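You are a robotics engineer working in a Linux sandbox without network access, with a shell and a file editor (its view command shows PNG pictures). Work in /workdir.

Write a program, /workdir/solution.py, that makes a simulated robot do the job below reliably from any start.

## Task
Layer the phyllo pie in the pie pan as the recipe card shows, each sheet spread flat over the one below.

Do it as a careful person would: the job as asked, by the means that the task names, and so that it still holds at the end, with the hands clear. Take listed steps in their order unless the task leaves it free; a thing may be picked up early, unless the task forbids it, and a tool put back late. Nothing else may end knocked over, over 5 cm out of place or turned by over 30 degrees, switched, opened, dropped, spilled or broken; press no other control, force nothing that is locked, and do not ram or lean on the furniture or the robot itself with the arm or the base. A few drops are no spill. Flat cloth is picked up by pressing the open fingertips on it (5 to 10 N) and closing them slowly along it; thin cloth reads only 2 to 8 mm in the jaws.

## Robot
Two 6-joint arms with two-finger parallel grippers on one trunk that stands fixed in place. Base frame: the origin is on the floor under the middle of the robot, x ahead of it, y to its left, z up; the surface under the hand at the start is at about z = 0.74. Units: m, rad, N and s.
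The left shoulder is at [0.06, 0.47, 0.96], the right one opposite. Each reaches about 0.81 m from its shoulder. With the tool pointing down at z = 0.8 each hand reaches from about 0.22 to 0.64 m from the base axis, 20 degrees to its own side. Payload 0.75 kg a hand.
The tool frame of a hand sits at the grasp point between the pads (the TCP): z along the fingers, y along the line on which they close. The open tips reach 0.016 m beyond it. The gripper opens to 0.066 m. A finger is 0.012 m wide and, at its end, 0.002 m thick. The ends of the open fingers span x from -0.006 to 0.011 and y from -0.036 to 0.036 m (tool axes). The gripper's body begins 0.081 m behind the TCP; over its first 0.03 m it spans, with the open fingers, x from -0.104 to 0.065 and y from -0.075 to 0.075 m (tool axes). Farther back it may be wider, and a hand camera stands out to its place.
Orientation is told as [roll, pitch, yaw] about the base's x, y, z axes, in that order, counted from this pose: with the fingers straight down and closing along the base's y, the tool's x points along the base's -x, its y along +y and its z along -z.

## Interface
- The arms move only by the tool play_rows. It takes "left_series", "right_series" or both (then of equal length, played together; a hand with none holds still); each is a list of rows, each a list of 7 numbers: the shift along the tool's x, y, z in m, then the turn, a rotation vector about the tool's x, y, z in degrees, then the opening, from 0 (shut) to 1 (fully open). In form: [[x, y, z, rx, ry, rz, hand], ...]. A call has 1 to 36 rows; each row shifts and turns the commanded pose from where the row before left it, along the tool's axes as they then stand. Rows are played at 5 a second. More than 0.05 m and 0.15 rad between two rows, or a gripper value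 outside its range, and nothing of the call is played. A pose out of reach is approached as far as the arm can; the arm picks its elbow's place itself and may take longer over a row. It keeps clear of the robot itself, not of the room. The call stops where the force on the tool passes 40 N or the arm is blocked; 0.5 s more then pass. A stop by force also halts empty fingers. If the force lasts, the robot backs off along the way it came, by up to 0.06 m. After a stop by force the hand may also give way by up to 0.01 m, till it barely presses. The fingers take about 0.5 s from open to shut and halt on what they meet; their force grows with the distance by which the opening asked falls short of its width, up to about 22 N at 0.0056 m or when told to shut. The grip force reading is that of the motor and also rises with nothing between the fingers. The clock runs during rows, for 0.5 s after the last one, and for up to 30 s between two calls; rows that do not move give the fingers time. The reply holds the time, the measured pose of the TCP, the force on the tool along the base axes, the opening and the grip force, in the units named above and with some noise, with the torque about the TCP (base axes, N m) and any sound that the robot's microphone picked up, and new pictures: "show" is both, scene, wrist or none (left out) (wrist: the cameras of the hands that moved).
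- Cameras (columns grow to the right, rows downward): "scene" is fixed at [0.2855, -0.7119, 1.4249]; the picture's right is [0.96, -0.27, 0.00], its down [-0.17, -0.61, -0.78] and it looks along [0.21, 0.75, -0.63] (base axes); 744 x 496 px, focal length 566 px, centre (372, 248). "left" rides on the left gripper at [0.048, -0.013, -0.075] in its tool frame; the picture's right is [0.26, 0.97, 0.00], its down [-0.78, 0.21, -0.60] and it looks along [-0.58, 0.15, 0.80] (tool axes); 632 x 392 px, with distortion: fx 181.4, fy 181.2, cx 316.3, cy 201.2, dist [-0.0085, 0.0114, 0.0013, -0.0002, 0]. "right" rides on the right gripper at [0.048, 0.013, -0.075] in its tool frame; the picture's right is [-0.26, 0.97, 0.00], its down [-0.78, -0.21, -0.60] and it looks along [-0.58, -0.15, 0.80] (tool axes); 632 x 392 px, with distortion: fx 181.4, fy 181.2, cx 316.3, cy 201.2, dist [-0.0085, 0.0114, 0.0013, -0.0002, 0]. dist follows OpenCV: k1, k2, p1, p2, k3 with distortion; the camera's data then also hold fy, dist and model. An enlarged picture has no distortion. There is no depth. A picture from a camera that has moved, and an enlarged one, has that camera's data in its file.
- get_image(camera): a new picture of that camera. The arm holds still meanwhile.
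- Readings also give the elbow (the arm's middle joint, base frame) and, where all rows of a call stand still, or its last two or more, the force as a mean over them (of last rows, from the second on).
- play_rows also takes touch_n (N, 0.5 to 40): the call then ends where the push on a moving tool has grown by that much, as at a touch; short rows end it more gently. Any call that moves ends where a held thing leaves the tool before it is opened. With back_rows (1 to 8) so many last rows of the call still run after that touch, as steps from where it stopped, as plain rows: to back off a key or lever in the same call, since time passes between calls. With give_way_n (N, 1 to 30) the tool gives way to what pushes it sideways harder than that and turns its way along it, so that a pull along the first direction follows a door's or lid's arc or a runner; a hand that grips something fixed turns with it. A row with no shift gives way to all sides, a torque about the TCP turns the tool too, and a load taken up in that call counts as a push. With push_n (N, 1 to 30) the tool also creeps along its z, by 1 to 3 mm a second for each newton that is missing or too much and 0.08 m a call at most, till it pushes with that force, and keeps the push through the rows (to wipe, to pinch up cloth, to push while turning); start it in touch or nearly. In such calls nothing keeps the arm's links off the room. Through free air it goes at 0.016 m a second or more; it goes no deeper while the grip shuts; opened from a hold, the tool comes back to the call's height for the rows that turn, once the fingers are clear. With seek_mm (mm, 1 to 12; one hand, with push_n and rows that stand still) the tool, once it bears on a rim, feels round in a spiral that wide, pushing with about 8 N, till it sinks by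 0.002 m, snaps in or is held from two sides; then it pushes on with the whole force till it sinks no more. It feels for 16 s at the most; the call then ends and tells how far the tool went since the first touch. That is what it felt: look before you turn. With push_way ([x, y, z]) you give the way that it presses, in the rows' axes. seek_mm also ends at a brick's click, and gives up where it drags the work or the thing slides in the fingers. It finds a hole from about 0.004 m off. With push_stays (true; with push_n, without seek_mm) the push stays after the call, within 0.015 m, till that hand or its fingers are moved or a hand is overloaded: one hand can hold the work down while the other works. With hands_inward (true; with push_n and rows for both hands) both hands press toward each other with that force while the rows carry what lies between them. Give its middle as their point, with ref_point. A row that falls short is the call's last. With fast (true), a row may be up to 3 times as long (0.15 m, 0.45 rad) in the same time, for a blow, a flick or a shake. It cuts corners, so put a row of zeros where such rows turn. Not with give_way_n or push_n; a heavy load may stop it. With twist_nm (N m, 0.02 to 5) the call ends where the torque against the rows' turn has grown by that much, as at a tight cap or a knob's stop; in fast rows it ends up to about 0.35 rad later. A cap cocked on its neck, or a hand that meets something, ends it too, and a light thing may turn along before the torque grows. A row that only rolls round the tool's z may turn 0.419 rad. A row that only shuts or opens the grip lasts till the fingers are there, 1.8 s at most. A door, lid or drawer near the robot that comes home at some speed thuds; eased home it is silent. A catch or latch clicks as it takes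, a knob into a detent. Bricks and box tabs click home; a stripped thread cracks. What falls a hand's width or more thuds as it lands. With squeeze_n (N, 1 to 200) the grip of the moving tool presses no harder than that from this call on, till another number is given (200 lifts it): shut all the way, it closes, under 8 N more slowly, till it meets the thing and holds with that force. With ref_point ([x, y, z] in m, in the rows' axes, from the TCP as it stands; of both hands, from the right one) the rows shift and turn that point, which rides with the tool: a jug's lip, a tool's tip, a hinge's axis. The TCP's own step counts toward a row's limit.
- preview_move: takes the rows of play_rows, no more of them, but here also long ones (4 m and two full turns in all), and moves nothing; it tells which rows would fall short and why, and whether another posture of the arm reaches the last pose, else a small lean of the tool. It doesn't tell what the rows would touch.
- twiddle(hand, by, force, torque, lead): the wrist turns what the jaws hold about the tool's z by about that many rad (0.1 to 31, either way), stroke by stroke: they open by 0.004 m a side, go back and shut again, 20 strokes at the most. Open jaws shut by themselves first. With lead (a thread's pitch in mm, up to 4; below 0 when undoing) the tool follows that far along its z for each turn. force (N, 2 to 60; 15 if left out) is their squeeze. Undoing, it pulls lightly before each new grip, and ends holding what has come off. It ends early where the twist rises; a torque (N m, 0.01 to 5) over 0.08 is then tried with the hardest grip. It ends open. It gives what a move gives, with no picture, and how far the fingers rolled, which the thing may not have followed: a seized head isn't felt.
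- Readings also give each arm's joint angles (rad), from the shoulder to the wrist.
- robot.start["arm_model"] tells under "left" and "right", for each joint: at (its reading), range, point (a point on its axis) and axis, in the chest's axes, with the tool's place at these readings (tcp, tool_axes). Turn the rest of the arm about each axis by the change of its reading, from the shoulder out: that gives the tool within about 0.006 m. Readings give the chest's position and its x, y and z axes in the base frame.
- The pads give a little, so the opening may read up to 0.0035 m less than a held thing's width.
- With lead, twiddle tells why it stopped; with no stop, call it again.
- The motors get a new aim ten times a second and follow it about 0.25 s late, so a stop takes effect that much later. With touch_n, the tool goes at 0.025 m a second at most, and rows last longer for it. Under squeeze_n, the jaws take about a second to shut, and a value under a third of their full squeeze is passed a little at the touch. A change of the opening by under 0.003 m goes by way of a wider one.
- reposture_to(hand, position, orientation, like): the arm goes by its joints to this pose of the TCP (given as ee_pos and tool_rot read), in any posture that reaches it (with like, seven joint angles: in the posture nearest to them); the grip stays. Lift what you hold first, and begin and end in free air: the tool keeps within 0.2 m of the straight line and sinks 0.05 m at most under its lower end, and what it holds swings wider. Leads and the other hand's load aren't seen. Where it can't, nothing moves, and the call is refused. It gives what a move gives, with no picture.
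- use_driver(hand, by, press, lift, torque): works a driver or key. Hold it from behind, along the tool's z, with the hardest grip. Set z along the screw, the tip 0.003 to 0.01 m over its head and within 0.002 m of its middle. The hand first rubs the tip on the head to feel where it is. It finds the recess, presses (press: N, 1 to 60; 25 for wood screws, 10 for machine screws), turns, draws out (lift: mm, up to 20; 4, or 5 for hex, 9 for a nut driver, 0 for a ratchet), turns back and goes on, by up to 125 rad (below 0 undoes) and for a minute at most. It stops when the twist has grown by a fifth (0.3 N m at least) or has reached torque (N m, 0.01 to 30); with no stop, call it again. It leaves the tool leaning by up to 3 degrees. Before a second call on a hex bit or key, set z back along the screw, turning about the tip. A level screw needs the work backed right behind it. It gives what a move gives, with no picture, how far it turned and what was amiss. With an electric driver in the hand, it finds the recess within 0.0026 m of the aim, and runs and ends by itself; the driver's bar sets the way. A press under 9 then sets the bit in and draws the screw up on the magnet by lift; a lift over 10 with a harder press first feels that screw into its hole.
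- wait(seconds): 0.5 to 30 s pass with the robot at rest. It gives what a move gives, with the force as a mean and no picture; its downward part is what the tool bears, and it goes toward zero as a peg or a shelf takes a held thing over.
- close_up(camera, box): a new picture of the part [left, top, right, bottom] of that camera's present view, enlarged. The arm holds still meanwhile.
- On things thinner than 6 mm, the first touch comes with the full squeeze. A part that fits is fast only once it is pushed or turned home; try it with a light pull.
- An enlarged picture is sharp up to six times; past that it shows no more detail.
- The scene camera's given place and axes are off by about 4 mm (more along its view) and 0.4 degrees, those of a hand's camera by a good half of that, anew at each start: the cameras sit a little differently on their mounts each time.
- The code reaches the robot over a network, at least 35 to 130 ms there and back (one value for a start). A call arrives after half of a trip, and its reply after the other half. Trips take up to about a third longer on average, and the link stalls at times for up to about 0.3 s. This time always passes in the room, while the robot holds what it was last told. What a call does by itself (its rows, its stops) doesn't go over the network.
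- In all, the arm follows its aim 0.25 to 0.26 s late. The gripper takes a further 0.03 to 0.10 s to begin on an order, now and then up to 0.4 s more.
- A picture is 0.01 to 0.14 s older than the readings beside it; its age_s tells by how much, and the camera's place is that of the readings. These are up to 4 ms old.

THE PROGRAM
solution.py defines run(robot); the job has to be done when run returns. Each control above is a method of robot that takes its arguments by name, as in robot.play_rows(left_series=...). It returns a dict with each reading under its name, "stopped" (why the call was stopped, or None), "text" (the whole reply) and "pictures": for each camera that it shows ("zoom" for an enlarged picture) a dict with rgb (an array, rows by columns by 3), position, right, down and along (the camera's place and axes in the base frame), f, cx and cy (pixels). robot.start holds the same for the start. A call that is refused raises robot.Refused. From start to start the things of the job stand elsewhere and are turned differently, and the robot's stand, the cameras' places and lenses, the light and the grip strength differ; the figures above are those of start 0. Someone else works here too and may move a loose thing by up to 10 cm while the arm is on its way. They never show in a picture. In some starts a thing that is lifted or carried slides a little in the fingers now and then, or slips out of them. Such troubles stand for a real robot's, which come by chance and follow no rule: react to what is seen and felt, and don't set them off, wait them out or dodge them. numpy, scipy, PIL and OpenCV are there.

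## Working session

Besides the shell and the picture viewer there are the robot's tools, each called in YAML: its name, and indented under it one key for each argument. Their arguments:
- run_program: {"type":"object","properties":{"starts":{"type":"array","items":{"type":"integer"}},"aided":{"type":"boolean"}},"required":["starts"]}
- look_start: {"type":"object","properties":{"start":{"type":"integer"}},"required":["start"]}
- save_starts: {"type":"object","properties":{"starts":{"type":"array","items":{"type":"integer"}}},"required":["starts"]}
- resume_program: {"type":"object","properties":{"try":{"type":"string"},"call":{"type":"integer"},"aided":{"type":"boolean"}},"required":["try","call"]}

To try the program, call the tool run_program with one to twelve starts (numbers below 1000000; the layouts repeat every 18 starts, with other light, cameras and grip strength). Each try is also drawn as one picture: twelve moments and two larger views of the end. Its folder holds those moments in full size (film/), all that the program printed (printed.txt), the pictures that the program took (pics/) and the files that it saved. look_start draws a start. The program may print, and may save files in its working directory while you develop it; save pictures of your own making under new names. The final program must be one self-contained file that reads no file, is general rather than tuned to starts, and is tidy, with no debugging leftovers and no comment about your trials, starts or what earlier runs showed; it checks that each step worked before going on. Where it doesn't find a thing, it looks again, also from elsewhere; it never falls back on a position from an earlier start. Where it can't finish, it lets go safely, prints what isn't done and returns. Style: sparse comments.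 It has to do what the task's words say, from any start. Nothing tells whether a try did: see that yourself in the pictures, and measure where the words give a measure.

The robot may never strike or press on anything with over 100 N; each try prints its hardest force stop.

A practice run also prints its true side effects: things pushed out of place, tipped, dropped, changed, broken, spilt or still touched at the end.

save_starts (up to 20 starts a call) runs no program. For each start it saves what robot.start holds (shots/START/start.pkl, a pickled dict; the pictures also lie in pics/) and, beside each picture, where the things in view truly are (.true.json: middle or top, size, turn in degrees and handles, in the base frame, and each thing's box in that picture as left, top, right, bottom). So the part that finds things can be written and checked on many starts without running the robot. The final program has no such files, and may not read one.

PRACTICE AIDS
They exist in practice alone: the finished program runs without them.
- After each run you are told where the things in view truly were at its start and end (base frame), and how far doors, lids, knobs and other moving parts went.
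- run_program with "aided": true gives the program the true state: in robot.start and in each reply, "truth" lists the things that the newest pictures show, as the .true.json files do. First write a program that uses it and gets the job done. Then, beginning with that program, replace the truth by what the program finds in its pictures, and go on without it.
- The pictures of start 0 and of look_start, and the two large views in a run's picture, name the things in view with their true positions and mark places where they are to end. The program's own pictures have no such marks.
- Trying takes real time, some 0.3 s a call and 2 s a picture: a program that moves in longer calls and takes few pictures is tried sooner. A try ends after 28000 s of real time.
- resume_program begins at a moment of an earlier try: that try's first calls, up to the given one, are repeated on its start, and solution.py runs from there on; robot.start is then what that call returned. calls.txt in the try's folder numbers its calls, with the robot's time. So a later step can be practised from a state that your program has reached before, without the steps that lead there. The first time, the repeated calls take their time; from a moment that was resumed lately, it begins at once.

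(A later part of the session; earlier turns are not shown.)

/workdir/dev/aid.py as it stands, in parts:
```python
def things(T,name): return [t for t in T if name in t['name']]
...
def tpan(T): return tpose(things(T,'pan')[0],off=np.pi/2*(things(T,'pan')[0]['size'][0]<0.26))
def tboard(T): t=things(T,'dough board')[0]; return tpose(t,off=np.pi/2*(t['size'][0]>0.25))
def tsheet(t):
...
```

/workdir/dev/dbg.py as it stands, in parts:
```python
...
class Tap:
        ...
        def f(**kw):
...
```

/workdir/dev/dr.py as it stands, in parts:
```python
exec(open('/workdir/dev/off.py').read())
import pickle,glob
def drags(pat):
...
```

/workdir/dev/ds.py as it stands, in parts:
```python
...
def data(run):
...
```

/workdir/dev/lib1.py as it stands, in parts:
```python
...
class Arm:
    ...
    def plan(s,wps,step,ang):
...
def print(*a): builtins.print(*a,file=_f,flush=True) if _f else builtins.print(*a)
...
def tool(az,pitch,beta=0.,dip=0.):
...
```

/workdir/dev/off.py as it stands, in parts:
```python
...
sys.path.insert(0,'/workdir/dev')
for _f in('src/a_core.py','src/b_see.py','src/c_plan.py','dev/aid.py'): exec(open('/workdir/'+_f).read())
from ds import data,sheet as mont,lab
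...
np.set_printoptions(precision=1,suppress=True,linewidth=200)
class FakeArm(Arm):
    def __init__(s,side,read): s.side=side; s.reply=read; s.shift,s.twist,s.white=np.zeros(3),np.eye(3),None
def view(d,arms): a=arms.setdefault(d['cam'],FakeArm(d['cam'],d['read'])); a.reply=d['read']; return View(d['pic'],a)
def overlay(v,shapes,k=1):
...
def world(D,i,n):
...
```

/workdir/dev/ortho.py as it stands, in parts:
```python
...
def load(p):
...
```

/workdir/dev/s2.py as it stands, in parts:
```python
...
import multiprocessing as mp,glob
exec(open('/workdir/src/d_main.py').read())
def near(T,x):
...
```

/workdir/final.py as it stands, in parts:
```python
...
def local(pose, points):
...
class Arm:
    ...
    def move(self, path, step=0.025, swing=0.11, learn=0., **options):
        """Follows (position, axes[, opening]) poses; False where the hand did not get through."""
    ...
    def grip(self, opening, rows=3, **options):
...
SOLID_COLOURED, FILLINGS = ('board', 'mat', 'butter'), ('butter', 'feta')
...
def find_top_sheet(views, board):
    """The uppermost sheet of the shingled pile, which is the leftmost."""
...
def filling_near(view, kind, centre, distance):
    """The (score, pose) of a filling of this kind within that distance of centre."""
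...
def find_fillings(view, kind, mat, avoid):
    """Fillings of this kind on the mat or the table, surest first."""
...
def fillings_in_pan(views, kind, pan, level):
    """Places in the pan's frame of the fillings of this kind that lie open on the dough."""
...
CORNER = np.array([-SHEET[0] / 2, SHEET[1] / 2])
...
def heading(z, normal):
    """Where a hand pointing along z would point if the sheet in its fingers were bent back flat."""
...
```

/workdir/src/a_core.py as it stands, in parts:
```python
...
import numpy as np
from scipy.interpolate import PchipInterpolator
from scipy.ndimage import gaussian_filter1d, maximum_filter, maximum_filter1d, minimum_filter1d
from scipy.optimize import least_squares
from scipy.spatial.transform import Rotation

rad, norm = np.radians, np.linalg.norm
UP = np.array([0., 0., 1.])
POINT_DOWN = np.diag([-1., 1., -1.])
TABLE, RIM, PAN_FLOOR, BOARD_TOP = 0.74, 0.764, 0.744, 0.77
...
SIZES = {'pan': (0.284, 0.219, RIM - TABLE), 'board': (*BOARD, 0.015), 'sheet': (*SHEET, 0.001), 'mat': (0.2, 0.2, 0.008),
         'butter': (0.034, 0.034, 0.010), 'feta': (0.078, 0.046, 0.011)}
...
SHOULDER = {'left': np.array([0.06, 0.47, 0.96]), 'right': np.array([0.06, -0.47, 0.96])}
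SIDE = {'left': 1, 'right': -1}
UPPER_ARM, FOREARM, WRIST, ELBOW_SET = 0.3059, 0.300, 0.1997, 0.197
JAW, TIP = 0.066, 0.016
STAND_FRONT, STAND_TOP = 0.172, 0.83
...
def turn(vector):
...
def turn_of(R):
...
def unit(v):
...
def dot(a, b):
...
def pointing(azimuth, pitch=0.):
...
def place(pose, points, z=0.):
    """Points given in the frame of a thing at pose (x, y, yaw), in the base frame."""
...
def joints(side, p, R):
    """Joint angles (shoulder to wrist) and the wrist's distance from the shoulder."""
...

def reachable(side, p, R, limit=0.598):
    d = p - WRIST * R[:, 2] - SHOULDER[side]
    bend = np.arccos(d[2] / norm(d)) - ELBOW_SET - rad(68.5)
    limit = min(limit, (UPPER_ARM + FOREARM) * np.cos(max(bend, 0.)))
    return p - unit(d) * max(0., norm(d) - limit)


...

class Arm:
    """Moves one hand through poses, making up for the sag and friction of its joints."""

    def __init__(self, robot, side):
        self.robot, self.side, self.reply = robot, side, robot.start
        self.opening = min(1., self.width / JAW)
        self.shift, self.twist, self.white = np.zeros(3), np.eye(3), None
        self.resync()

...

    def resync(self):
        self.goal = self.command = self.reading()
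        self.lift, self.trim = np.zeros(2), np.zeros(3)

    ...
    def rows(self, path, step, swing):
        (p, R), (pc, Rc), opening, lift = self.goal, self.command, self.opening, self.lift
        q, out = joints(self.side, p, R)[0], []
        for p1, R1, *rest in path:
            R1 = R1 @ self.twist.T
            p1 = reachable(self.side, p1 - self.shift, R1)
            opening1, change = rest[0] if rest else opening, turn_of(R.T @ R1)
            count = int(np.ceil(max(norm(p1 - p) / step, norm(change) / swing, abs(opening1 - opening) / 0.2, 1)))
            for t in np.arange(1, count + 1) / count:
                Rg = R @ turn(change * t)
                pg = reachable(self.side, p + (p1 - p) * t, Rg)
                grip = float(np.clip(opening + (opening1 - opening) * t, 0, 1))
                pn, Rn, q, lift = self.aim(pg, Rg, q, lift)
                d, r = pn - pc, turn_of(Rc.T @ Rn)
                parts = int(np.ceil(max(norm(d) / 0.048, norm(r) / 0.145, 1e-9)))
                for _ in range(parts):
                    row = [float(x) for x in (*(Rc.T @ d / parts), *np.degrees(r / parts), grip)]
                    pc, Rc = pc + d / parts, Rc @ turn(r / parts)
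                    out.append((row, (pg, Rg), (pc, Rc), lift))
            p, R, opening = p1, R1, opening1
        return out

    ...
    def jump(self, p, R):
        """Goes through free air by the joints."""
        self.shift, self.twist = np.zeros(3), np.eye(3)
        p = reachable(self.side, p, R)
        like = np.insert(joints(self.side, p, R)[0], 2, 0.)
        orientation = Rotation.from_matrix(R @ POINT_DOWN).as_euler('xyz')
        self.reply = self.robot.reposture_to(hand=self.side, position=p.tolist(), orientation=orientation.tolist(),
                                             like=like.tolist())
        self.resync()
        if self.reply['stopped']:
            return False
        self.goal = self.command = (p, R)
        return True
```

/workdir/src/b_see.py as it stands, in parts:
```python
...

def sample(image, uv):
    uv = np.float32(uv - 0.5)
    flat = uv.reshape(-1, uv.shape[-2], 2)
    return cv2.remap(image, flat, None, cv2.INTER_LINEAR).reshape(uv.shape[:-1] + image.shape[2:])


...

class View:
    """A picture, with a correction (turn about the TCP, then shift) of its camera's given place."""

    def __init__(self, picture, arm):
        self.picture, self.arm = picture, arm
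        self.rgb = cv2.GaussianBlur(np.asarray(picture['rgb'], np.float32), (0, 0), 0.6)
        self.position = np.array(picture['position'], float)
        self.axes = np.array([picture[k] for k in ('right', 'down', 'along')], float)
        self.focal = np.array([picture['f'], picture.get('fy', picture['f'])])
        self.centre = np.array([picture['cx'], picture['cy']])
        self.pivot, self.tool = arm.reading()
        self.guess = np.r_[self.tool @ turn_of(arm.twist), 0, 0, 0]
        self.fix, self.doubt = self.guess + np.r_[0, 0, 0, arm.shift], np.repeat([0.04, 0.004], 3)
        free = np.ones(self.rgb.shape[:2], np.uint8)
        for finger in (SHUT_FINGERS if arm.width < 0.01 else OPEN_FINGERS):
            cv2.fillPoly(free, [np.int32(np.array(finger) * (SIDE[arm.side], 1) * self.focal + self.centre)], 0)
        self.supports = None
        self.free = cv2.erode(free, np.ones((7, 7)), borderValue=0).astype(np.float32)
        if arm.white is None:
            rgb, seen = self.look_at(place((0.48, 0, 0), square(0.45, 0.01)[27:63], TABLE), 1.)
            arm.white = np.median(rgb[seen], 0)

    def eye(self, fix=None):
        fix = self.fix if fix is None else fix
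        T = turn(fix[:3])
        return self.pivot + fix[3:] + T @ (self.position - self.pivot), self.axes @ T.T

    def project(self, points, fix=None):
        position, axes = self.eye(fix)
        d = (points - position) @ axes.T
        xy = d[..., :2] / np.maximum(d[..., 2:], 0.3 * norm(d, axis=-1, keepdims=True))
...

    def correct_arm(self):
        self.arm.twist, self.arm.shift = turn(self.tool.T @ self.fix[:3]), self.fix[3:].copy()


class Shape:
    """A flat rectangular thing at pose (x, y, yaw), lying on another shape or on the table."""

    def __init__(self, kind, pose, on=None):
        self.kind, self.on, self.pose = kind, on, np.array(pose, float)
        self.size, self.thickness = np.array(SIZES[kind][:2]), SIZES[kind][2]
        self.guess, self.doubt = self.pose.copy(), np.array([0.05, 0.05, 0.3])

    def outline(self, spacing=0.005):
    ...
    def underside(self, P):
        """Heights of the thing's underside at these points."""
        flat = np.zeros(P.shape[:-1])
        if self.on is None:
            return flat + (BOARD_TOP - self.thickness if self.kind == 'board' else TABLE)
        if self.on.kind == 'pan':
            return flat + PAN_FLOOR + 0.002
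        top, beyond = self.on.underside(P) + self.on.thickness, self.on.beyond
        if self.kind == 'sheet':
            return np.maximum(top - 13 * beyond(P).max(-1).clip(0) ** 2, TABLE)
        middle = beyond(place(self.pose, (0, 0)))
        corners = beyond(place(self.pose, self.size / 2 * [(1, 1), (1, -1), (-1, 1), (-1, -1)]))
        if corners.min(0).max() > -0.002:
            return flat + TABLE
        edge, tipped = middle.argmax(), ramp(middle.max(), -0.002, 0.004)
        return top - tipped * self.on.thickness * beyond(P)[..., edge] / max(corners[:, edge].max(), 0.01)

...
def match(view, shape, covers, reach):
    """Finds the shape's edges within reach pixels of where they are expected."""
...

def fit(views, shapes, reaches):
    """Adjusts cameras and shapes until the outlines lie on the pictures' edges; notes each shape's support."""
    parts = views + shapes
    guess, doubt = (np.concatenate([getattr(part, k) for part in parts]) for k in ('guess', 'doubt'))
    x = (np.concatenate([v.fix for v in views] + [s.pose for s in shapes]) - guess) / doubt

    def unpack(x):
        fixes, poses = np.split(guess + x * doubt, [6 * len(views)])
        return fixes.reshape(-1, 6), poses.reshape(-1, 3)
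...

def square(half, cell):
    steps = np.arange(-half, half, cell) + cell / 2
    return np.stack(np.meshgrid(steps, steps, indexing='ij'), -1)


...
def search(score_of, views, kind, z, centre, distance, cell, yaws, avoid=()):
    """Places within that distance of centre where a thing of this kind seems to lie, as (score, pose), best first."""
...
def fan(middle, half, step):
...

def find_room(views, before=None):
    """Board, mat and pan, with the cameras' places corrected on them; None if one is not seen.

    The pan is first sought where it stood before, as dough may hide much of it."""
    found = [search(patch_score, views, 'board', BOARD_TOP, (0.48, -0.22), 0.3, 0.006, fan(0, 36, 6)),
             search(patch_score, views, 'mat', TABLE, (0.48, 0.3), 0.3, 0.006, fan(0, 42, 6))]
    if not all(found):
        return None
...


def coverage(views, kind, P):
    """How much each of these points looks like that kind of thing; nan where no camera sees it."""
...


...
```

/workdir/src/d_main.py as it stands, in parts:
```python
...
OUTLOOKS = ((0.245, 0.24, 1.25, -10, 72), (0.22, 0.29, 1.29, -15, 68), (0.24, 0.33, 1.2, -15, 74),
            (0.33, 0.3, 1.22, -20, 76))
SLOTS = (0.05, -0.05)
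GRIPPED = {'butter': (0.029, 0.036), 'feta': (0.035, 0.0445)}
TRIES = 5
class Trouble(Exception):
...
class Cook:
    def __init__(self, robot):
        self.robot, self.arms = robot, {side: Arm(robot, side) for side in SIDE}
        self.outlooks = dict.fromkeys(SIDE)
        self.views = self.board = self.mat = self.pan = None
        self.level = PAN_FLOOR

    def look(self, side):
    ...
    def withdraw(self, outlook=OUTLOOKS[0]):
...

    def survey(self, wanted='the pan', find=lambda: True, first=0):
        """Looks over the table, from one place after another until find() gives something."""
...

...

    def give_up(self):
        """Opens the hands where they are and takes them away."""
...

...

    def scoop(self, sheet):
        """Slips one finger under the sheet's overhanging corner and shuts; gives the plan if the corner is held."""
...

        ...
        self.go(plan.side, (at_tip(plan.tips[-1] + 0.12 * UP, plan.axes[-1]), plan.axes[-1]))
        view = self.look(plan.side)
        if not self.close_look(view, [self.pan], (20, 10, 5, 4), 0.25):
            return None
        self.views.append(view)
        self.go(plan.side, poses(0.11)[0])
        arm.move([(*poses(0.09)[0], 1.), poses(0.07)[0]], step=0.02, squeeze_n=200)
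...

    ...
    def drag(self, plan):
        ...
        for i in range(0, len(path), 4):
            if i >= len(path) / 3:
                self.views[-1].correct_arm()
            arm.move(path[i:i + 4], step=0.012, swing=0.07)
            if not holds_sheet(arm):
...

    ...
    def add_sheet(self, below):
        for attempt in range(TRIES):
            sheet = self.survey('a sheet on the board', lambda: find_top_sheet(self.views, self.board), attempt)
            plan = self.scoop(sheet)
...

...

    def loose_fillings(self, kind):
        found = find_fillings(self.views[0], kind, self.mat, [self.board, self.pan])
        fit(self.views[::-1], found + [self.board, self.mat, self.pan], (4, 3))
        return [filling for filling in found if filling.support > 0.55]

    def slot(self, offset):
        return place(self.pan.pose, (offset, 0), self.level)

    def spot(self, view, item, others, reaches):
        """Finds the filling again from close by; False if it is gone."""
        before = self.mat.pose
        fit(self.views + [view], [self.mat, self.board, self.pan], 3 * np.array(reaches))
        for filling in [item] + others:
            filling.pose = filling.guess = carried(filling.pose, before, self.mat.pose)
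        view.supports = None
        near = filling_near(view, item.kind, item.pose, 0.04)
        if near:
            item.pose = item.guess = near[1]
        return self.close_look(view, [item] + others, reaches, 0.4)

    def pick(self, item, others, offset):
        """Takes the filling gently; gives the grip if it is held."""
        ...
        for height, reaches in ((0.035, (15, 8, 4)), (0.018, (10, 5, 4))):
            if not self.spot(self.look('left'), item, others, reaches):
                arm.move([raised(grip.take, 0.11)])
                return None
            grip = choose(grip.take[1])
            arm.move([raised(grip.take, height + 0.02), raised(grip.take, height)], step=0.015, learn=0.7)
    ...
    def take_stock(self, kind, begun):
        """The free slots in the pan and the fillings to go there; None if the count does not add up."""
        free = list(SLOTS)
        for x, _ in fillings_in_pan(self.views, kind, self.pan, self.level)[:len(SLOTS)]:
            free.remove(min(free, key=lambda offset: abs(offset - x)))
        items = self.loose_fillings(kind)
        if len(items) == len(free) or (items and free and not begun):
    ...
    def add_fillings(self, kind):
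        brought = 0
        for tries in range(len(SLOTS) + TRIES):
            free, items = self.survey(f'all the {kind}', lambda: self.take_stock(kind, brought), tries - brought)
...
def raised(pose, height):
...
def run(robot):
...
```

```bash
cd /workdir && cp -r src /tmp/src_030 && mkdir -p dev/old && cp -r src dev/old/src_030 && python - <<'E'
import re
s=open('src/a_core.py').read()
s=s.replace("from scipy.optimize import least_squares\n","").replace("from scipy.interpolate import PchipInterpolator\n","from scipy.interpolate import PchipInterpolator\nfrom scipy.linalg import block_diag\n")
s=s.replace('''def reachable(side''','''def levers(side, p, R):
    """How the hand turns and shifts with each joint, and with a shift along its own axes."""
    q, shoulder, wrist = joints(side, p, R)[0], SHOULDER[side], p - WRIST * R[:, 2]
    azimuth = -SIDE[side] * q[0]
    elbow = shoulder + UPPER_ARM * pointing(azimuth, q[1] + ELBOW_SET - np.pi / 2)
    hinge, forearm = pointing(azimuth + np.pi / 2), unit(wrist - elbow)
    axes = np.array([UP, hinge, hinge, forearm, turn(-SIDE[side] * q[3] * forearm) @ hinge, R[:, 2]])
    shifts = np.cross(axes, p - np.array([shoulder, shoulder, elbow, wrist, wrist, wrist]))
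    return np.block([[axes.T, np.zeros((3, 3))], [shifts.T, R]])


def reachable(side''')
old=s[s.index('class Arm:'):s.index('    def resync')]
new='''class Unknown:
    """Numbers to be found from pictures; guess and spread (a covariance) tell what is known beforehand."""

    def __init__(self, guess, spread):
        self.value = self.guess = np.array(guess, float)
        self.spread = spread


class Arm:
    """Moves one hand through true poses, making up for the offsets, sag and friction of its joints."""

    def __init__(self, robot, side):
        self.robot, self.side, self.reply = robot, side, robot.start
        self.opening, self.white = min(1., self.width / JAW), None
        self.resync()
        # The offsets turn the hand by degrees, but hardly shift it while it points down.
        shifts = levers(side, *self.goal)[3:] / 0.004
        self.offsets = Unknown(np.zeros(9), np.linalg.inv(np.diag(OFFSET_DOUBT ** -2) + shifts.T @ shifts))
        self.seen_from, self.rest = self.goal[0], np.zeros(6)

    @property
    def width(self):
        return self.reply[self.side + '_width']

    def reading(self):
        R = Rotation.from_euler('xyz', self.reply[self.side + '_tool_rot']).as_matrix() @ POINT_DOWN
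        return np.array(self.reply[self.side + '_ee_pos'], float), R

    def rest_at(self, p):
        """The error that the offsets left unexplained at the last look, which holds only near that place."""
        return self.rest * np.exp(-(norm(p - self.seen_from) / 0.12) ** 2)

    def error(self, p, R):
        return levers(self.side, p, R) @ self.offsets.value + self.rest_at(p)

    def truly(self, pose):
        error = self.error(*pose)
        return pose[0] + error[3:], turn(error[:3]) @ pose[1]

    def as_read(self, p, R):
        pose = p, R
        for _ in range(2):
            error = self.error(*pose)
            pose = p - error[3:], turn(-error[:3]) @ R
        return reachable(self.side, *pose), pose[1]

    def pose(self):
        return self.truly(self.reading())

    def true_goal(self):
        return self.truly(self.goal)

'''
s=s.replace(old,new)
s=s.replace('''            R1 = R1 @ self.twist.T
            p1 = reachable(self.side, p1 - self.shift, R1)
''','''            p1, R1 = self.as_read(p1, R1)
''')
s=s.replace('''        self.shift, self.twist = np.zeros(3), np.eye(3)
        p = reachable(self.side, p, R)
''','''        p, R = self.as_read(p, R)
''')
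s=s.replace("JAW, TIP = ","OFFSET_DOUBT = np.r_[rad((1.5, 1.2, 1.2, 3, 2, 2)), 0.003, 0.003, 0.003]\nJAW, TIP = ")
open('src/a_core.py','w').write(s)

s=open('src/b_see.py').read()
s=s.replace('''class View:
    """A picture, with a correction (turn about the TCP, then shift) of its camera's given place."""
''','''class View(Unknown):
    """A picture; unknown is the error (turn about the TCP, then shift) of its camera beyond the arm's offsets."""
''')
s=s.replace('''        self.pivot, self.tool = arm.reading()
        self.guess = np.r_[self.tool @ turn_of(arm.twist), 0, 0, 0]
        self.fix, self.doubt = self.guess + np.r_[0, 0, 0, arm.shift], np.repeat([0.04, 0.004], 3)
''','''        self.pivot, self.levers = arm.reading()[0], levers(arm.side, *arm.reading())
        super().__init__(arm.rest_at(self.pivot), np.diag(VIEW_DOUBT ** 2))
''')
s=s.replace("        self.supports = None\n","")
s=s.replace('''    def eye(self, fix=None):
        fix = self.fix if fix is None else fix
        T = turn(fix[:3])
        return self.pivot + fix[3:] + T @ (self.position - self.pivot), self.axes @ T.T

    def project(self, points, fix=None):
        position, axes = self.eye(fix)
''','''    def eye(self):
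        error = self.levers @ self.arm.offsets.value + self.value
        T = turn(error[:3])
        return self.pivot + error[3:] + T @ (self.position - self.pivot), self.axes @ T.T

    def project(self, points):
        position, axes = self.eye()
''')
s=s.replace('''
    def correct_arm(self):
        self.arm.twist, self.arm.shift = turn(self.tool.T @ self.fix[:3]), self.fix[3:].copy()
''','')
s=s.replace('''class Shape:''','''class Shape(Unknown):''')
s=s.replace('''        self.kind, self.on, self.pose = kind, on, np.array(pose, float)
        self.size, self.thickness = np.array(SIZES[kind][:2]), SIZES[kind][2]
        self.guess, self.doubt = self.pose.copy(), np.array([0.05, 0.05, 0.3])
''','''        super().__init__(pose, np.diag(np.square((0.05, 0.05, 0.3))))
        self.kind, self.on, self.support = kind, on, 0.
        self.size, self.thickness = np.array(SIZES[kind][:2]), SIZES[kind][2]

    @property
    def pose(self):
        return self.value
''')
s=s.replace('''        if self.on.kind == 'pan':
            return flat + PAN_FLOOR + 0.002
''','')
old=s[s.index('def fit('):s.index('def square')]
new='''class Belief:
    """All that the accepted pictures have shown of arms, cameras and things, as one normal distribution."""

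    def __init__(self):
        self.parts, self.spread, self.pending = [], np.zeros((0, 0)), None

    def fit(self, views, shapes, reaches):
        """Adjusts all unknowns until the outlines lie on the pictures' edges; notes how well each is supported."""
        parts = list(dict.fromkeys(self.parts + [view.arm.offsets for view in views] + views + shapes))
        ends = np.cumsum([len(part.guess) for part in parts])
        columns = {part: slice(end - len(part.guess), end) for part, end in zip(parts, ends)}
        spread = block_diag(self.spread, *(part.spread for part in parts[len(self.parts):]))
        for shape in shapes:
            spread[columns[shape], columns[shape]] += np.diag(SHAPE_DRIFT ** 2)
        prior = np.linalg.inv(spread)

        def misses(view, shape, points, across, target, *_):
            """The edges' misses in pixels, and how they change with the unknowns."""
            P = place(shape.pose, points)
            miss, *moved = (dot(view.project(P + step), across) - target for step in 1e-4 * np.eye(4, 3, -1))
            slope, slopes = (np.array(moved) - miss).T / 1e-4, np.zeros((len(miss), ends[-1]))
            slopes[:, columns[view]] = -np.c_[np.cross(P - view.pivot, slope), slope]
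            slopes[:, columns[view.arm.offsets]] = slopes[:, columns[view]] @ view.levers
            slopes[:, columns[shape]] = np.c_[slope[:, :2], np.cross(P - place(shape.pose, (0, 0)), slope)[:, 2]]
            return miss, slopes

        for reach in reaches:
            matches = [(view, shape, *match(view, shape, [s for s in shapes if s.on is shape], reach))
                       for view in views for shape in shapes]
            for scale in np.maximum(0.7, reach * np.array([0.5, 0.25, 0.12])):
                miss, slopes = map(np.concatenate, zip(*(misses(*m) for m in matches)))
                weighted = slopes.T * EDGE_WEIGHT / (1 + (miss / scale) ** 2)
                away = np.concatenate([part.value - part.guess for part in parts])
                known = prior + weighted @ slopes
                step = np.linalg.solve(known, prior @ away + weighted @ miss)
                for part in parts:
                    part.value = part.value - step[columns[part]]
        self.pending = parts, known
        counts = np.reshape([((abs(misses(*m)[0]) < m[-2]).sum(), m[-1]) for m in matches], (len(views), -1, 2))
        for shape, (hits, shown) in zip(shapes, counts.sum(0)):
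            shape.support = hits / (shown + 5)
        return counts[..., 0] / (counts[..., 1] + 5)

    def settle(self, good):
        """Takes the last fit over if it is good, else forgets it."""
        parts, known = self.pending
        for part in parts:
            part.value = part.guess = part.value if good else part.guess
        if good:
            self.parts, self.spread = parts, np.linalg.inv(known)
        return good


'''
s=s.replace(old,new)
old=s[s.index('def find_room'):s.index('def coverage')]
new='''def well_supported(supports, pan):
    """Whether both cameras see board and mat where they are thought to be, and the pan shows."""
    return supports[:, :2].min() > 0.3 and supports[:, :2].mean() > 0.55 and pan.support > 0.3


def find_room(belief, views):
    """Board, mat and pan, sought all over the table; None if one is not seen."""
    for lean in 0.035 * np.vstack([np.zeros(6), np.eye(2, 6), -np.eye(2, 6)]):
        views[0].value, views[1].value = lean, -lean
        found = [search(patch_score, views, 'board', BOARD_TOP, (0.48, -0.22), 0.3, 0.006, fan(0, 36, 6)),
                 search(patch_score, views, 'mat', TABLE, (0.48, 0.3), 0.3, 0.006, fan(0, 42, 6))]
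        if not all(found):
            continue
        room = [Shape(kind, best[0][1]) for kind, best in zip(('board', 'mat'), found)]
        supports = belief.fit(views, room, (25, 14, 8, 4))
        for _, pose in search(outline_score, views, 'pan', RIM, (0.48, 0.05), 0.27, 0.003, fan(0, 21, 3), room)[:1]:
            room.append(Shape('pan', pose))
            supports = belief.fit(views, room, (4, 4, 3))
        if belief.settle(len(room) == 3 and well_supported(supports, room[2]) and room[2].support > 0.5):
            return room


'''
s=s.replace(old,new)
s=s.replace('''

def sample(image''','''
VIEW_DOUBT, SHAPE_DRIFT, EDGE_WEIGHT = np.repeat([0.012, 0.002], 3), np.array([0.001, 0.001, 0.004]), 0.09


def sample(image''',1)
open('src/b_see.py','w').write(s)
E
cat dev/ds.py dev/truth.py
```

```text
import pickle,cv2,numpy as np,glob
def data(run):
    f=open(glob.glob(f'/workdir/runs/{run}*/data.pkl')[0] if not run.endswith('pkl') else run,'rb'); out=[]
    while True:
        try: d=pickle.load(f)
        except EOFError: break
        d['pic']['rgb']=cv2.imdecode(d['pic']['rgb'],1); out.append(d)
    return out
def sheet(ims,cols,W=460,out='/tmp/m.png'):
    ims=[cv2.resize(i,(W,int(W*i.shape[0]/i.shape[1])),interpolation=cv2.INTER_AREA) for i in ims]; H=max(i.shape[0] for i in ims)
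    ims=[np.pad(i,((0,H-i.shape[0]),(0,0),(0,0))) for i in ims]+[np.zeros((H,W,3),np.uint8)]*(-len(ims)%cols)
    cv2.imwrite(out,np.vstack([np.hstack(ims[i:i+cols]) for i in range(0,len(ims),cols)])[...,::-1])
def lab(im,t): im=im.copy(); cv2.putText(im,t,(4,im.shape[0]-8),0,0.7,(0,255,0),2); return im
if __name__=='__main__':
    import sys,re
    ims=[lab(d['pic']['rgb'],'%s %s %s'%(r[-2:],d['tag'],d['cam'][0])) for r in sys.argv[3:] for d in data(r) if re.search(sys.argv[2],d['tag']+' '+d['cam'])]
    print(len(ims)); sheet(ims,int(sys.argv[1]),1840//int(sys.argv[1]))
import json,numpy as np
def layout(s):
    T={}
    for c in ['scene','left','right']:
        for t in json.load(open(f'/workdir/shots/{s}/pics/000_{c}.true.json'))['things']:
            T[(t['name'],tuple(t['centre']))]=t
    return list(T.values())
```

```bash
cd /workdir && python - <<'E'
s=open('src/d_main.py').read()
s=s.replace('''        self.outlooks = dict.fromkeys(SIDE)
        self.views = self.board = self.mat = self.pan = None
        self.level = PAN_FLOOR
''','''        self.outlooks, self.belief, self.level = dict.fromkeys(SIDE), Belief(), PAN_FLOOR
        self.views = self.room = self.board = self.mat = self.pan = None
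''')
old=s[s.index('    def survey('):s.index('    def give_up')]
new='''    def take_in(self):
        """Finds board, mat and pan where they stood, or else anew."""
        if self.room and self.belief.settle(well_supported(self.belief.fit(self.views, self.room, (10, 5, 3)), self.pan)):
            return True
        room = find_room(self.belief, self.views)
        if room:
            self.board, self.mat, self.pan = self.room = room
        return room

    def survey(self, wanted, find, first=0):
        """Looks over the table, from one place after another until find() gives something."""
        for i in range(len(OUTLOOKS)):
            self.withdraw(OUTLOOKS[(first + i) % len(OUTLOOKS)])
            self.views = [self.look(side) for side in SIDE]
            found = self.take_in() and find()
            if found:
                return found
        raise Trouble(f'cannot see {wanted}')

    def close_look(self, view, things, reaches, support=0.5):
        """Locates the hand among the things; False if the first of them is not where it was."""
        self.belief.fit([view], list(dict.fromkeys(things + self.room)), reaches)
        moved = norm((things[0].pose - things[0].guess)[:2])
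        good = self.belief.settle(things[0].support > support and moved < 0.03 and norm(view.value[3:]) < 0.012)
        if good:
            view.arm.seen_from, view.arm.rest = view.pivot, view.value
        return good

'''
s=s.replace(old,new)
s=s.replace('''    def scoop(self, sheet):''','''    def top_sheet(self):
        sheet = find_top_sheet(self.views, self.board)
        if sheet:
            self.belief.fit(self.views, [sheet], (6, 4, 3))
            return self.belief.settle(sheet.support > 0.4) and sheet

    def scoop(self, sheet):''')
s=s.replace('''        view = self.look(plan.side)
        if not self.close_look(view, [self.pan], (20, 10, 5, 4), 0.25):
            return None
        self.views.append(view)
''','''        if not self.close_look(self.look(plan.side), [self.pan], (20, 10, 5, 4), 0.25):
            return None
''')
s=s.replace('''            if i >= len(path) / 3:
                self.views[-1].correct_arm()
''','')
s=s.replace("lambda: find_top_sheet(self.views, self.board), attempt)","self.top_sheet, attempt)")
old=s[s.index('    def loose_fillings('):s.index('    def pick(')]
new='''    def loose_fillings(self, kind):
        found = find_fillings(self.views[0], kind, self.mat, [self.board, self.pan])
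        self.belief.fit(self.views[:1], found + [self.mat], (4, 3))
        fillings = [Shape(kind, filling.pose, self.mat) for filling in found if filling.support > 0.55]
        self.belief.settle(False)
        return fillings

    def slot(self, offset):
        return place(self.pan.pose, offset, self.level)

    def spot(self, view, fillings, reaches):
        """Finds the fillings again from close by; None if the first is gone."""
        self.belief.fit([view], self.room, 3 * np.array(reaches))
        near = filling_near(view, fillings[0].kind, fillings[0].pose, 0.04)
        fillings = [Shape(f.kind, near[1] if near and f is fillings[0] else f.pose, self.mat) for f in fillings]
        return fillings if self.close_look(view, fillings, reaches, 0.4) else None

'''
s=s.replace(old,new)
s=s.replace('''            if not self.spot(self.look('left'), item, others, reaches):
                arm.move([raised(grip.take, 0.11)])
                return None
''','''            seen = self.spot(self.look('left'), [item] + others, reaches)
            if not seen:
                arm.move([raised(grip.take, 0.11)])
                return None
            item, *others = seen
''')
s=s.replace("SLOTS = (0.05, -0.05)\n","# The feta lies beside the butter below it, not on top, where it would slide off.\nSLOTS = {'butter': ((0, 0.05), (0, -0.05)), 'feta': ((0.055, 0), (-0.055, 0))}\n")
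s=s.replace('''        free = list(SLOTS)
        for x, _ in fillings_in_pan(self.views, kind, self.pan, self.level)[:len(SLOTS)]:
            free.remove(min(free, key=lambda offset: abs(offset - x)))
''','''        free = list(SLOTS[kind])
        for lying in fillings_in_pan(self.views, kind, self.pan, self.level)[:len(free)]:
            free.remove(min(free, key=lambda offset: norm(offset - lying)))
''')
s=s.replace("range(len(SLOTS) + TRIES)","range(len(SLOTS[kind]) + TRIES)")
open('src/d_main.py','w').write(s)
s=open('dev/off.py').read()
s=s.replace('''class FakeArm(Arm):
    def __init__(s,side,read): s.side=side; s.reply=read; s.shift,s.twist,s.white=np.zeros(3),np.eye(3),None
''','''import types
def FakeArm(side,read): return Arm(types.SimpleNamespace(start=read),side)
''').replace("a=arms.setdefault(d['cam'],FakeArm(d['cam'],d['read']));","a=arms.get(d['cam']) or arms.setdefault(d['cam'],FakeArm(d['cam'],d['read']));")
open('dev/off.py','w').write(s)
E
cat > dev/r1.py <<'E'
# replay of the seeing part: python dev/r1.py 'overrides' runs...
exec(open('/workdir/dev/dr.py').read().split("if __name__")[0])
exec(open('/workdir/src/d_main.py').read())
import multiprocessing as mp
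PANLOOK=True; VERB=False
exec(sys.argv[1])
def near(T,x):
    c=[t for t in things(T,{'mat':'filling board','board':'dough board'}.get(x.kind,x.kind)) if 'centre' in t]
    return min(c,key=lambda t:norm(np.array(t['centre'][:2])-x.pose[:2])) if c else None
def one(run):
    D=data(run); n=int(run.split('start')[1]); c=Cook(types.SimpleNamespace(start=D[0]['read'])); arms=c.arms; i=0; out=[]; msg=[]; sup=[]; DR=drags(run); t0=time.time(); sheet=None; looks=[]
    while i<len(D):
        d=D[i]
        if 'survey' in d['tag']:
            T=world(D,i,n); c.views=[view(D[i],arms),view(D[i+1],arms)]; i+=2; old=c.room; first=True; F=sheet=None
            if not c.take_in(): msg.append(d['tag']+' NO ROOM'); continue
            if old and old is not c.room: msg.append(d['tag']+' ANEW')
            rel=(local(c.board.pose,place(c.pan.pose,(0,0)))-local(tboard(T),place(tpan(T),(0,0))))[:2]*1e3
            sup.append([*(s.support for s in c.room),*rel,*(c.pan.pose-tpan(T))[:2]*1e3])
            if norm(rel)>8: msg.append('%s rel %s'%(d['tag'],rel))
            continue
        if 'drag' in d['tag']:
            P=[x for x in D if x['tag']==d['tag']]; i+=len(P); dr=DR.pop(0); rec=dr['rec']; arm=arms[dr['plan'].side]; flip=dr['plan'].flip
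            if len(P)!=len(rec) or len(P)<6 or any(rec[k]['K'] is None for k in(0,4,5)) or not sheet: continue
            ts=tsheet(near(T,sheet)); off=place(sheet.pose,CORNER)-place(ts,CORNER)
            arm.reply=P[0]['read']; p0,R0=arm.pose(); off=R0.T@(rec[0]['K'][0]+off-p0)
            extra=GRIPLOOK(c,sheet,P[0],rec[0]['K'],arm,ts) if 'GRIPLOOK' in globals() else ()
            arm.reply=P[4]['read']; p,R=arm.pose(); e=local(tpan(T),rec[4]['K'][0])-local(c.pan.pose,p+R@off)
            h=lambda R:heading(R[:,2],-flip*R[:,1]); K=rec[0]['K']; dd=K[2]-K[3]; y0=np.arctan2(dd[1],dd[0])+np.pi/2+sheet.pose[2]-ts[2]
            K=local(tpan(T),rec[5]['K']); M=np.array([CORNER*(1,1),CORNER*(1,-1),-CORNER,CORNER*(-1,1)]); Q=K[:,:2]-K[:,:2].mean(0); y1=np.arctan2((M[:,0]*Q[:,1]-M[:,1]*Q[:,0]).sum(),(M*Q).sum())
            out.append((n,dr['i'],SIDE[arm.side],flip,*e*1e3,np.degrees(y1-(h(R)-h(R0)+y0-c.pan.pose[2])),*extra)); continue
        i+=1
        if 'close' not in d['tag'] or not c.room: continue
        v=view(d,arms); p,R=v.arm.pose(); before=v.arm.error(*v.arm.reading())
        if v.arm.width<0.01:
            sheet=c.top_sheet()
            if not sheet: msg.append(d['tag']+' no sheet')
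            if not PANLOOK: continue
            ok=c.close_look(v,[c.pan],(20,10,5,4),0.25); k,s='p',c.pan.support
        elif abs(R[2,1])<0.4 and p[1]>c.pan.pose[1]+0.08:
            F=F or sum((c.loose_fillings(k) for k in FILLINGS),[])
            if not F: continue
            F.sort(key=lambda f:norm(f.pose[:2]-p[:2]))
            if norm(F[0].pose[:2]-p[:2])>0.05: continue
            ok=c.spot(v,F,(15,8,4) if first else (10,5,4)); F=ok or F; k,s='f' if first else 'g',F[0].support*bool(ok); first=False
            if not ok and min(norm(np.array(t['centre'][:2])-F[0].pose[:2]) for t in things(d['truth'],F[0].kind)+[dict(centre=(9,9))] if 'centre' in t)>0.03: continue
        elif sheet:
            ok=c.close_look(v,[sheet],(30,15,8,4) if first else (12,6,4)); k,s='s' if first else 't',sheet.support; first=False
        else: continue
        ch=v.arm.error(*v.arm.reading())-before
        looks.append((k,s,np.degrees(norm(v.value[:3])),norm(v.value[3:])*1e3,np.degrees(norm(ch[:3])),norm(ch[3:])*1e3))
        if not ok or s<(0.4 if k=='p' else 0.6): msg.append('%s %s %.2f %s'%(d['tag'],k,s,'' if ok else 'BAD'))
    return run,out,msg,sup,looks,time.time()-t0
if __name__=='__main__':
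    runs=[r.split('/')[-1] for a in sys.argv[2:] for r in sorted(glob.glob('/workdir/runs/'+a+'*'))]
    with mp.Pool(2) as p: R=p.map(one,runs,1)
    pickle.dump(R,open('/tmp/r1.pkl','wb'))
    for r in R:
        if r[2]: print(r[0],'; '.join(r[2]))
    X=np.array([x for r in R for x in r[1]])
    if VERB: print(X)
    print(len(X),'drags: x y z yaw median',np.median(X[:,4:],0),'std',X[:,4:].std(0),'mad',1.48*np.median(abs(X[:,4:]-np.median(X[:,4:],0)),0),'time',np.mean([r[5] for r in R]).round())
    np.set_printoptions(precision=2); S=np.array([x for r in R for x in r[3]]); print('sup pct0,5,50',*np.percentile(S[:,:3],[0,5,50],0),'rel,abs',S[:,3:].mean(0),S[:,3:].std(0))
    for k in 'pstfg':
        L=np.array([x[1:] for r in R for x in r[4] if x[0]==k])
        if len(L): print(k,len(L),'sup',np.percentile(L[:,0],[0,10,50]),'rest,change med',np.median(L[:,1:],0),'max',L[:,1:].max(0))
E
export OMP_NUM_THREADS=1 OPENBLAS_NUM_THREADS=1; time python dev/r1.py '' 030 025
```

```text
030_start39 13close f 0.55 ; 30close g 0.49 
030_start41 30close g 0.51 
030_start44 13close f 0.53 
030_start48 14close g 0.56 
030_start50 10close g 0.58 
030_start52 44close s 0.39 BAD; 45close t 0.28 BAD; 48close no sheet; 53close no sheet; 57close p 0.27 ; 58close s 0.60 
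025_start36 10close g 0.58 ; 12survey NO ROOM
025_start38 09close f 0.58 
025_start39 13close f 0.58 ; 18close g 0.58 ; 31survey NO ROOM
025_start41 09close f 0.56 ; 33close g 0.53 
025_start44 12survey NO ROOM
025_start45 09close f 0.58 
025_start47 13close f 0.56 
025_start48 14close g 0.58 
70 drags: x y z yaw median [-0.2  1.3  0.1  1.4] std [ 7.  41.1  2.4  5.4] mad [3.9 2.1 2.2 2.8] time 6.0
sup pct0,5,50 [0.66 0.5  0.57] [0.68 0.65 0.69] [0.75 0.83 0.92] rel,abs [-1.88  2.33  1.02  2.07] [2.42 1.56 3.72 3.1 ]
p 75 sup [0.27 0.51 0.89] rest,change med [0.37 0.83 0.55 2.54] max [ 1.07  2.51  3.32 13.  ]
s 73 sup [0.39 0.88 0.93] rest,change med [0.27 0.89 0.36 1.54] max [ 1.61  3.78  2.63 11.79]
t 73 sup [0.28 0.83 0.89] rest,change med [0.29 1.07 0.11 0.58] max [1.39 4.24 0.46 1.75]
f 104 sup [0.53 0.62 0.84] rest,change med [0.33 1.33 0.42 2.24] max [1.19 3.43 1.39 8.82]
g 98 sup [0.49 0.62 0.84] rest,change med [0.36 1.52 0.17 0.73] max [1.5  4.1  0.45 2.58]
real	1m17.672s
user	2m28.629s
sys	0m1.571s
```

```bash
cd /workdir && python - <<'E'
import pickle,numpy as np
np.set_printoptions(precision=0,suppress=True,linewidth=200)
R=pickle.load(open('/tmp/r1.pkl','rb'))
for r in R: print(r[0],*[np.array(x[2:]).round().astype(int) for x in r[1]])
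E
python dev/ds.py 2 '12survey' 025_start36 025_start44
```

```text
030_start39 [-1  1 16  1  4  9] [  -1    1  -32 -345    3   16] [-1  1  3  0  2  0]
030_start41 [-1  1  5 -1  5  1] [-1  1 -1  1  1 -6] [-1  1  1  1  3  4]
030_start42 [-1  1 -4  1  1  0] [ 1  1 -2  1 -2  4] [ 1  1  1  2 -1  3]
030_start43 [-1  1  1  1 -4 -2] [-1  1  1  3 -2  1] [-1  1 -4  2 -2  0]
030_start44 [-1  1  3  3  1  0] [-1  1  0  1  0  4] [-1  1  0  1  2  0]
030_start46 [ 1 -1 -4 -2  1  4] [ 1 -1 -2  1 -1  8] [ 1  1 -7 -2 -3  5]
030_start48 [ 1 -1 -1 -1  0 10] [ 1  1 -1  0  1  0] [ 1  1 -1  0  0  2]
030_start49 [ 1 -1 23 -5  3  6] [ 1  1  0 -3 -3  0] [ 1  1  0 -3  1 -3]
030_start50 [ 1 -1 -2  2  1  8] [ 1  1 -5 -1  0  2] [ 1  1 -5  0  1  1]
030_start51 [ 1  1 -1  0  0  1] [-1  1  1  1  0 21] [-1  1  2  4  1  2]
030_start52 [ 1  1  5  2 -1  3] [ 1  1  0  5  0 -4] [ 1  1  1  3  1 14]
030_start53 [-1  1  6  3 -1  3] [-1  1  4  2 -2  1] [-1  1 -2  1 -2  2]
025_start36 [-1  1  6  3  3  3] [-1  1  2  4 -2  0] [-1  1  2  2  0  0]
025_start37 [ 1  1 -2 -1 -3  6] [ 1  1 -2  0 -2 -6] [ 1  1 -3  0 -2 -4]
025_start38 [-1  1 12  6  2 -2] [-1  1  8  4  0  1] [-1  1  3  3 -1  3]
025_start39 [-1 -1 20  1  4 -7] [-1  1  9  2  5  1] [-1  1  6  0  4  3]
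025_start40 [ 1  1 -3  2  2  5] [ 1  1 -5  3 -2  0] [ 1  1 -1 -2  5  1]
025_start41 [-1  1  8 -3  7  3] [-1  1  1  0  5  2] [ -1   1  -1   2  -1 -17]
025_start42 [-1  1 -3  0  1 -4] [ 1  1 -4  4 -1  5] [-1  1 -4  2 -2 -3]
025_start43 [-1  1  1  0 -1  4] [-1  1 -3  4 -3  2] [-1  1 -4  3 -1  1]
025_start44 [-1 -1  6  1  6  1]
025_start45 [ 1 -1  0  2 -1 -1] [ 1  1 -5  2 -1  1] [ 1  1 -4  4 -3  3]
025_start47 [-1  1 12  4  0  3] [-1  1  9  4 -1  0] [-1 -1  2  5 -3  4]
025_start48 [ 1 -1 -1 -1 -1 15] [ 1  1 -3 -1  1 -2] [ 1  1 -2  1  0 -1]
12
```

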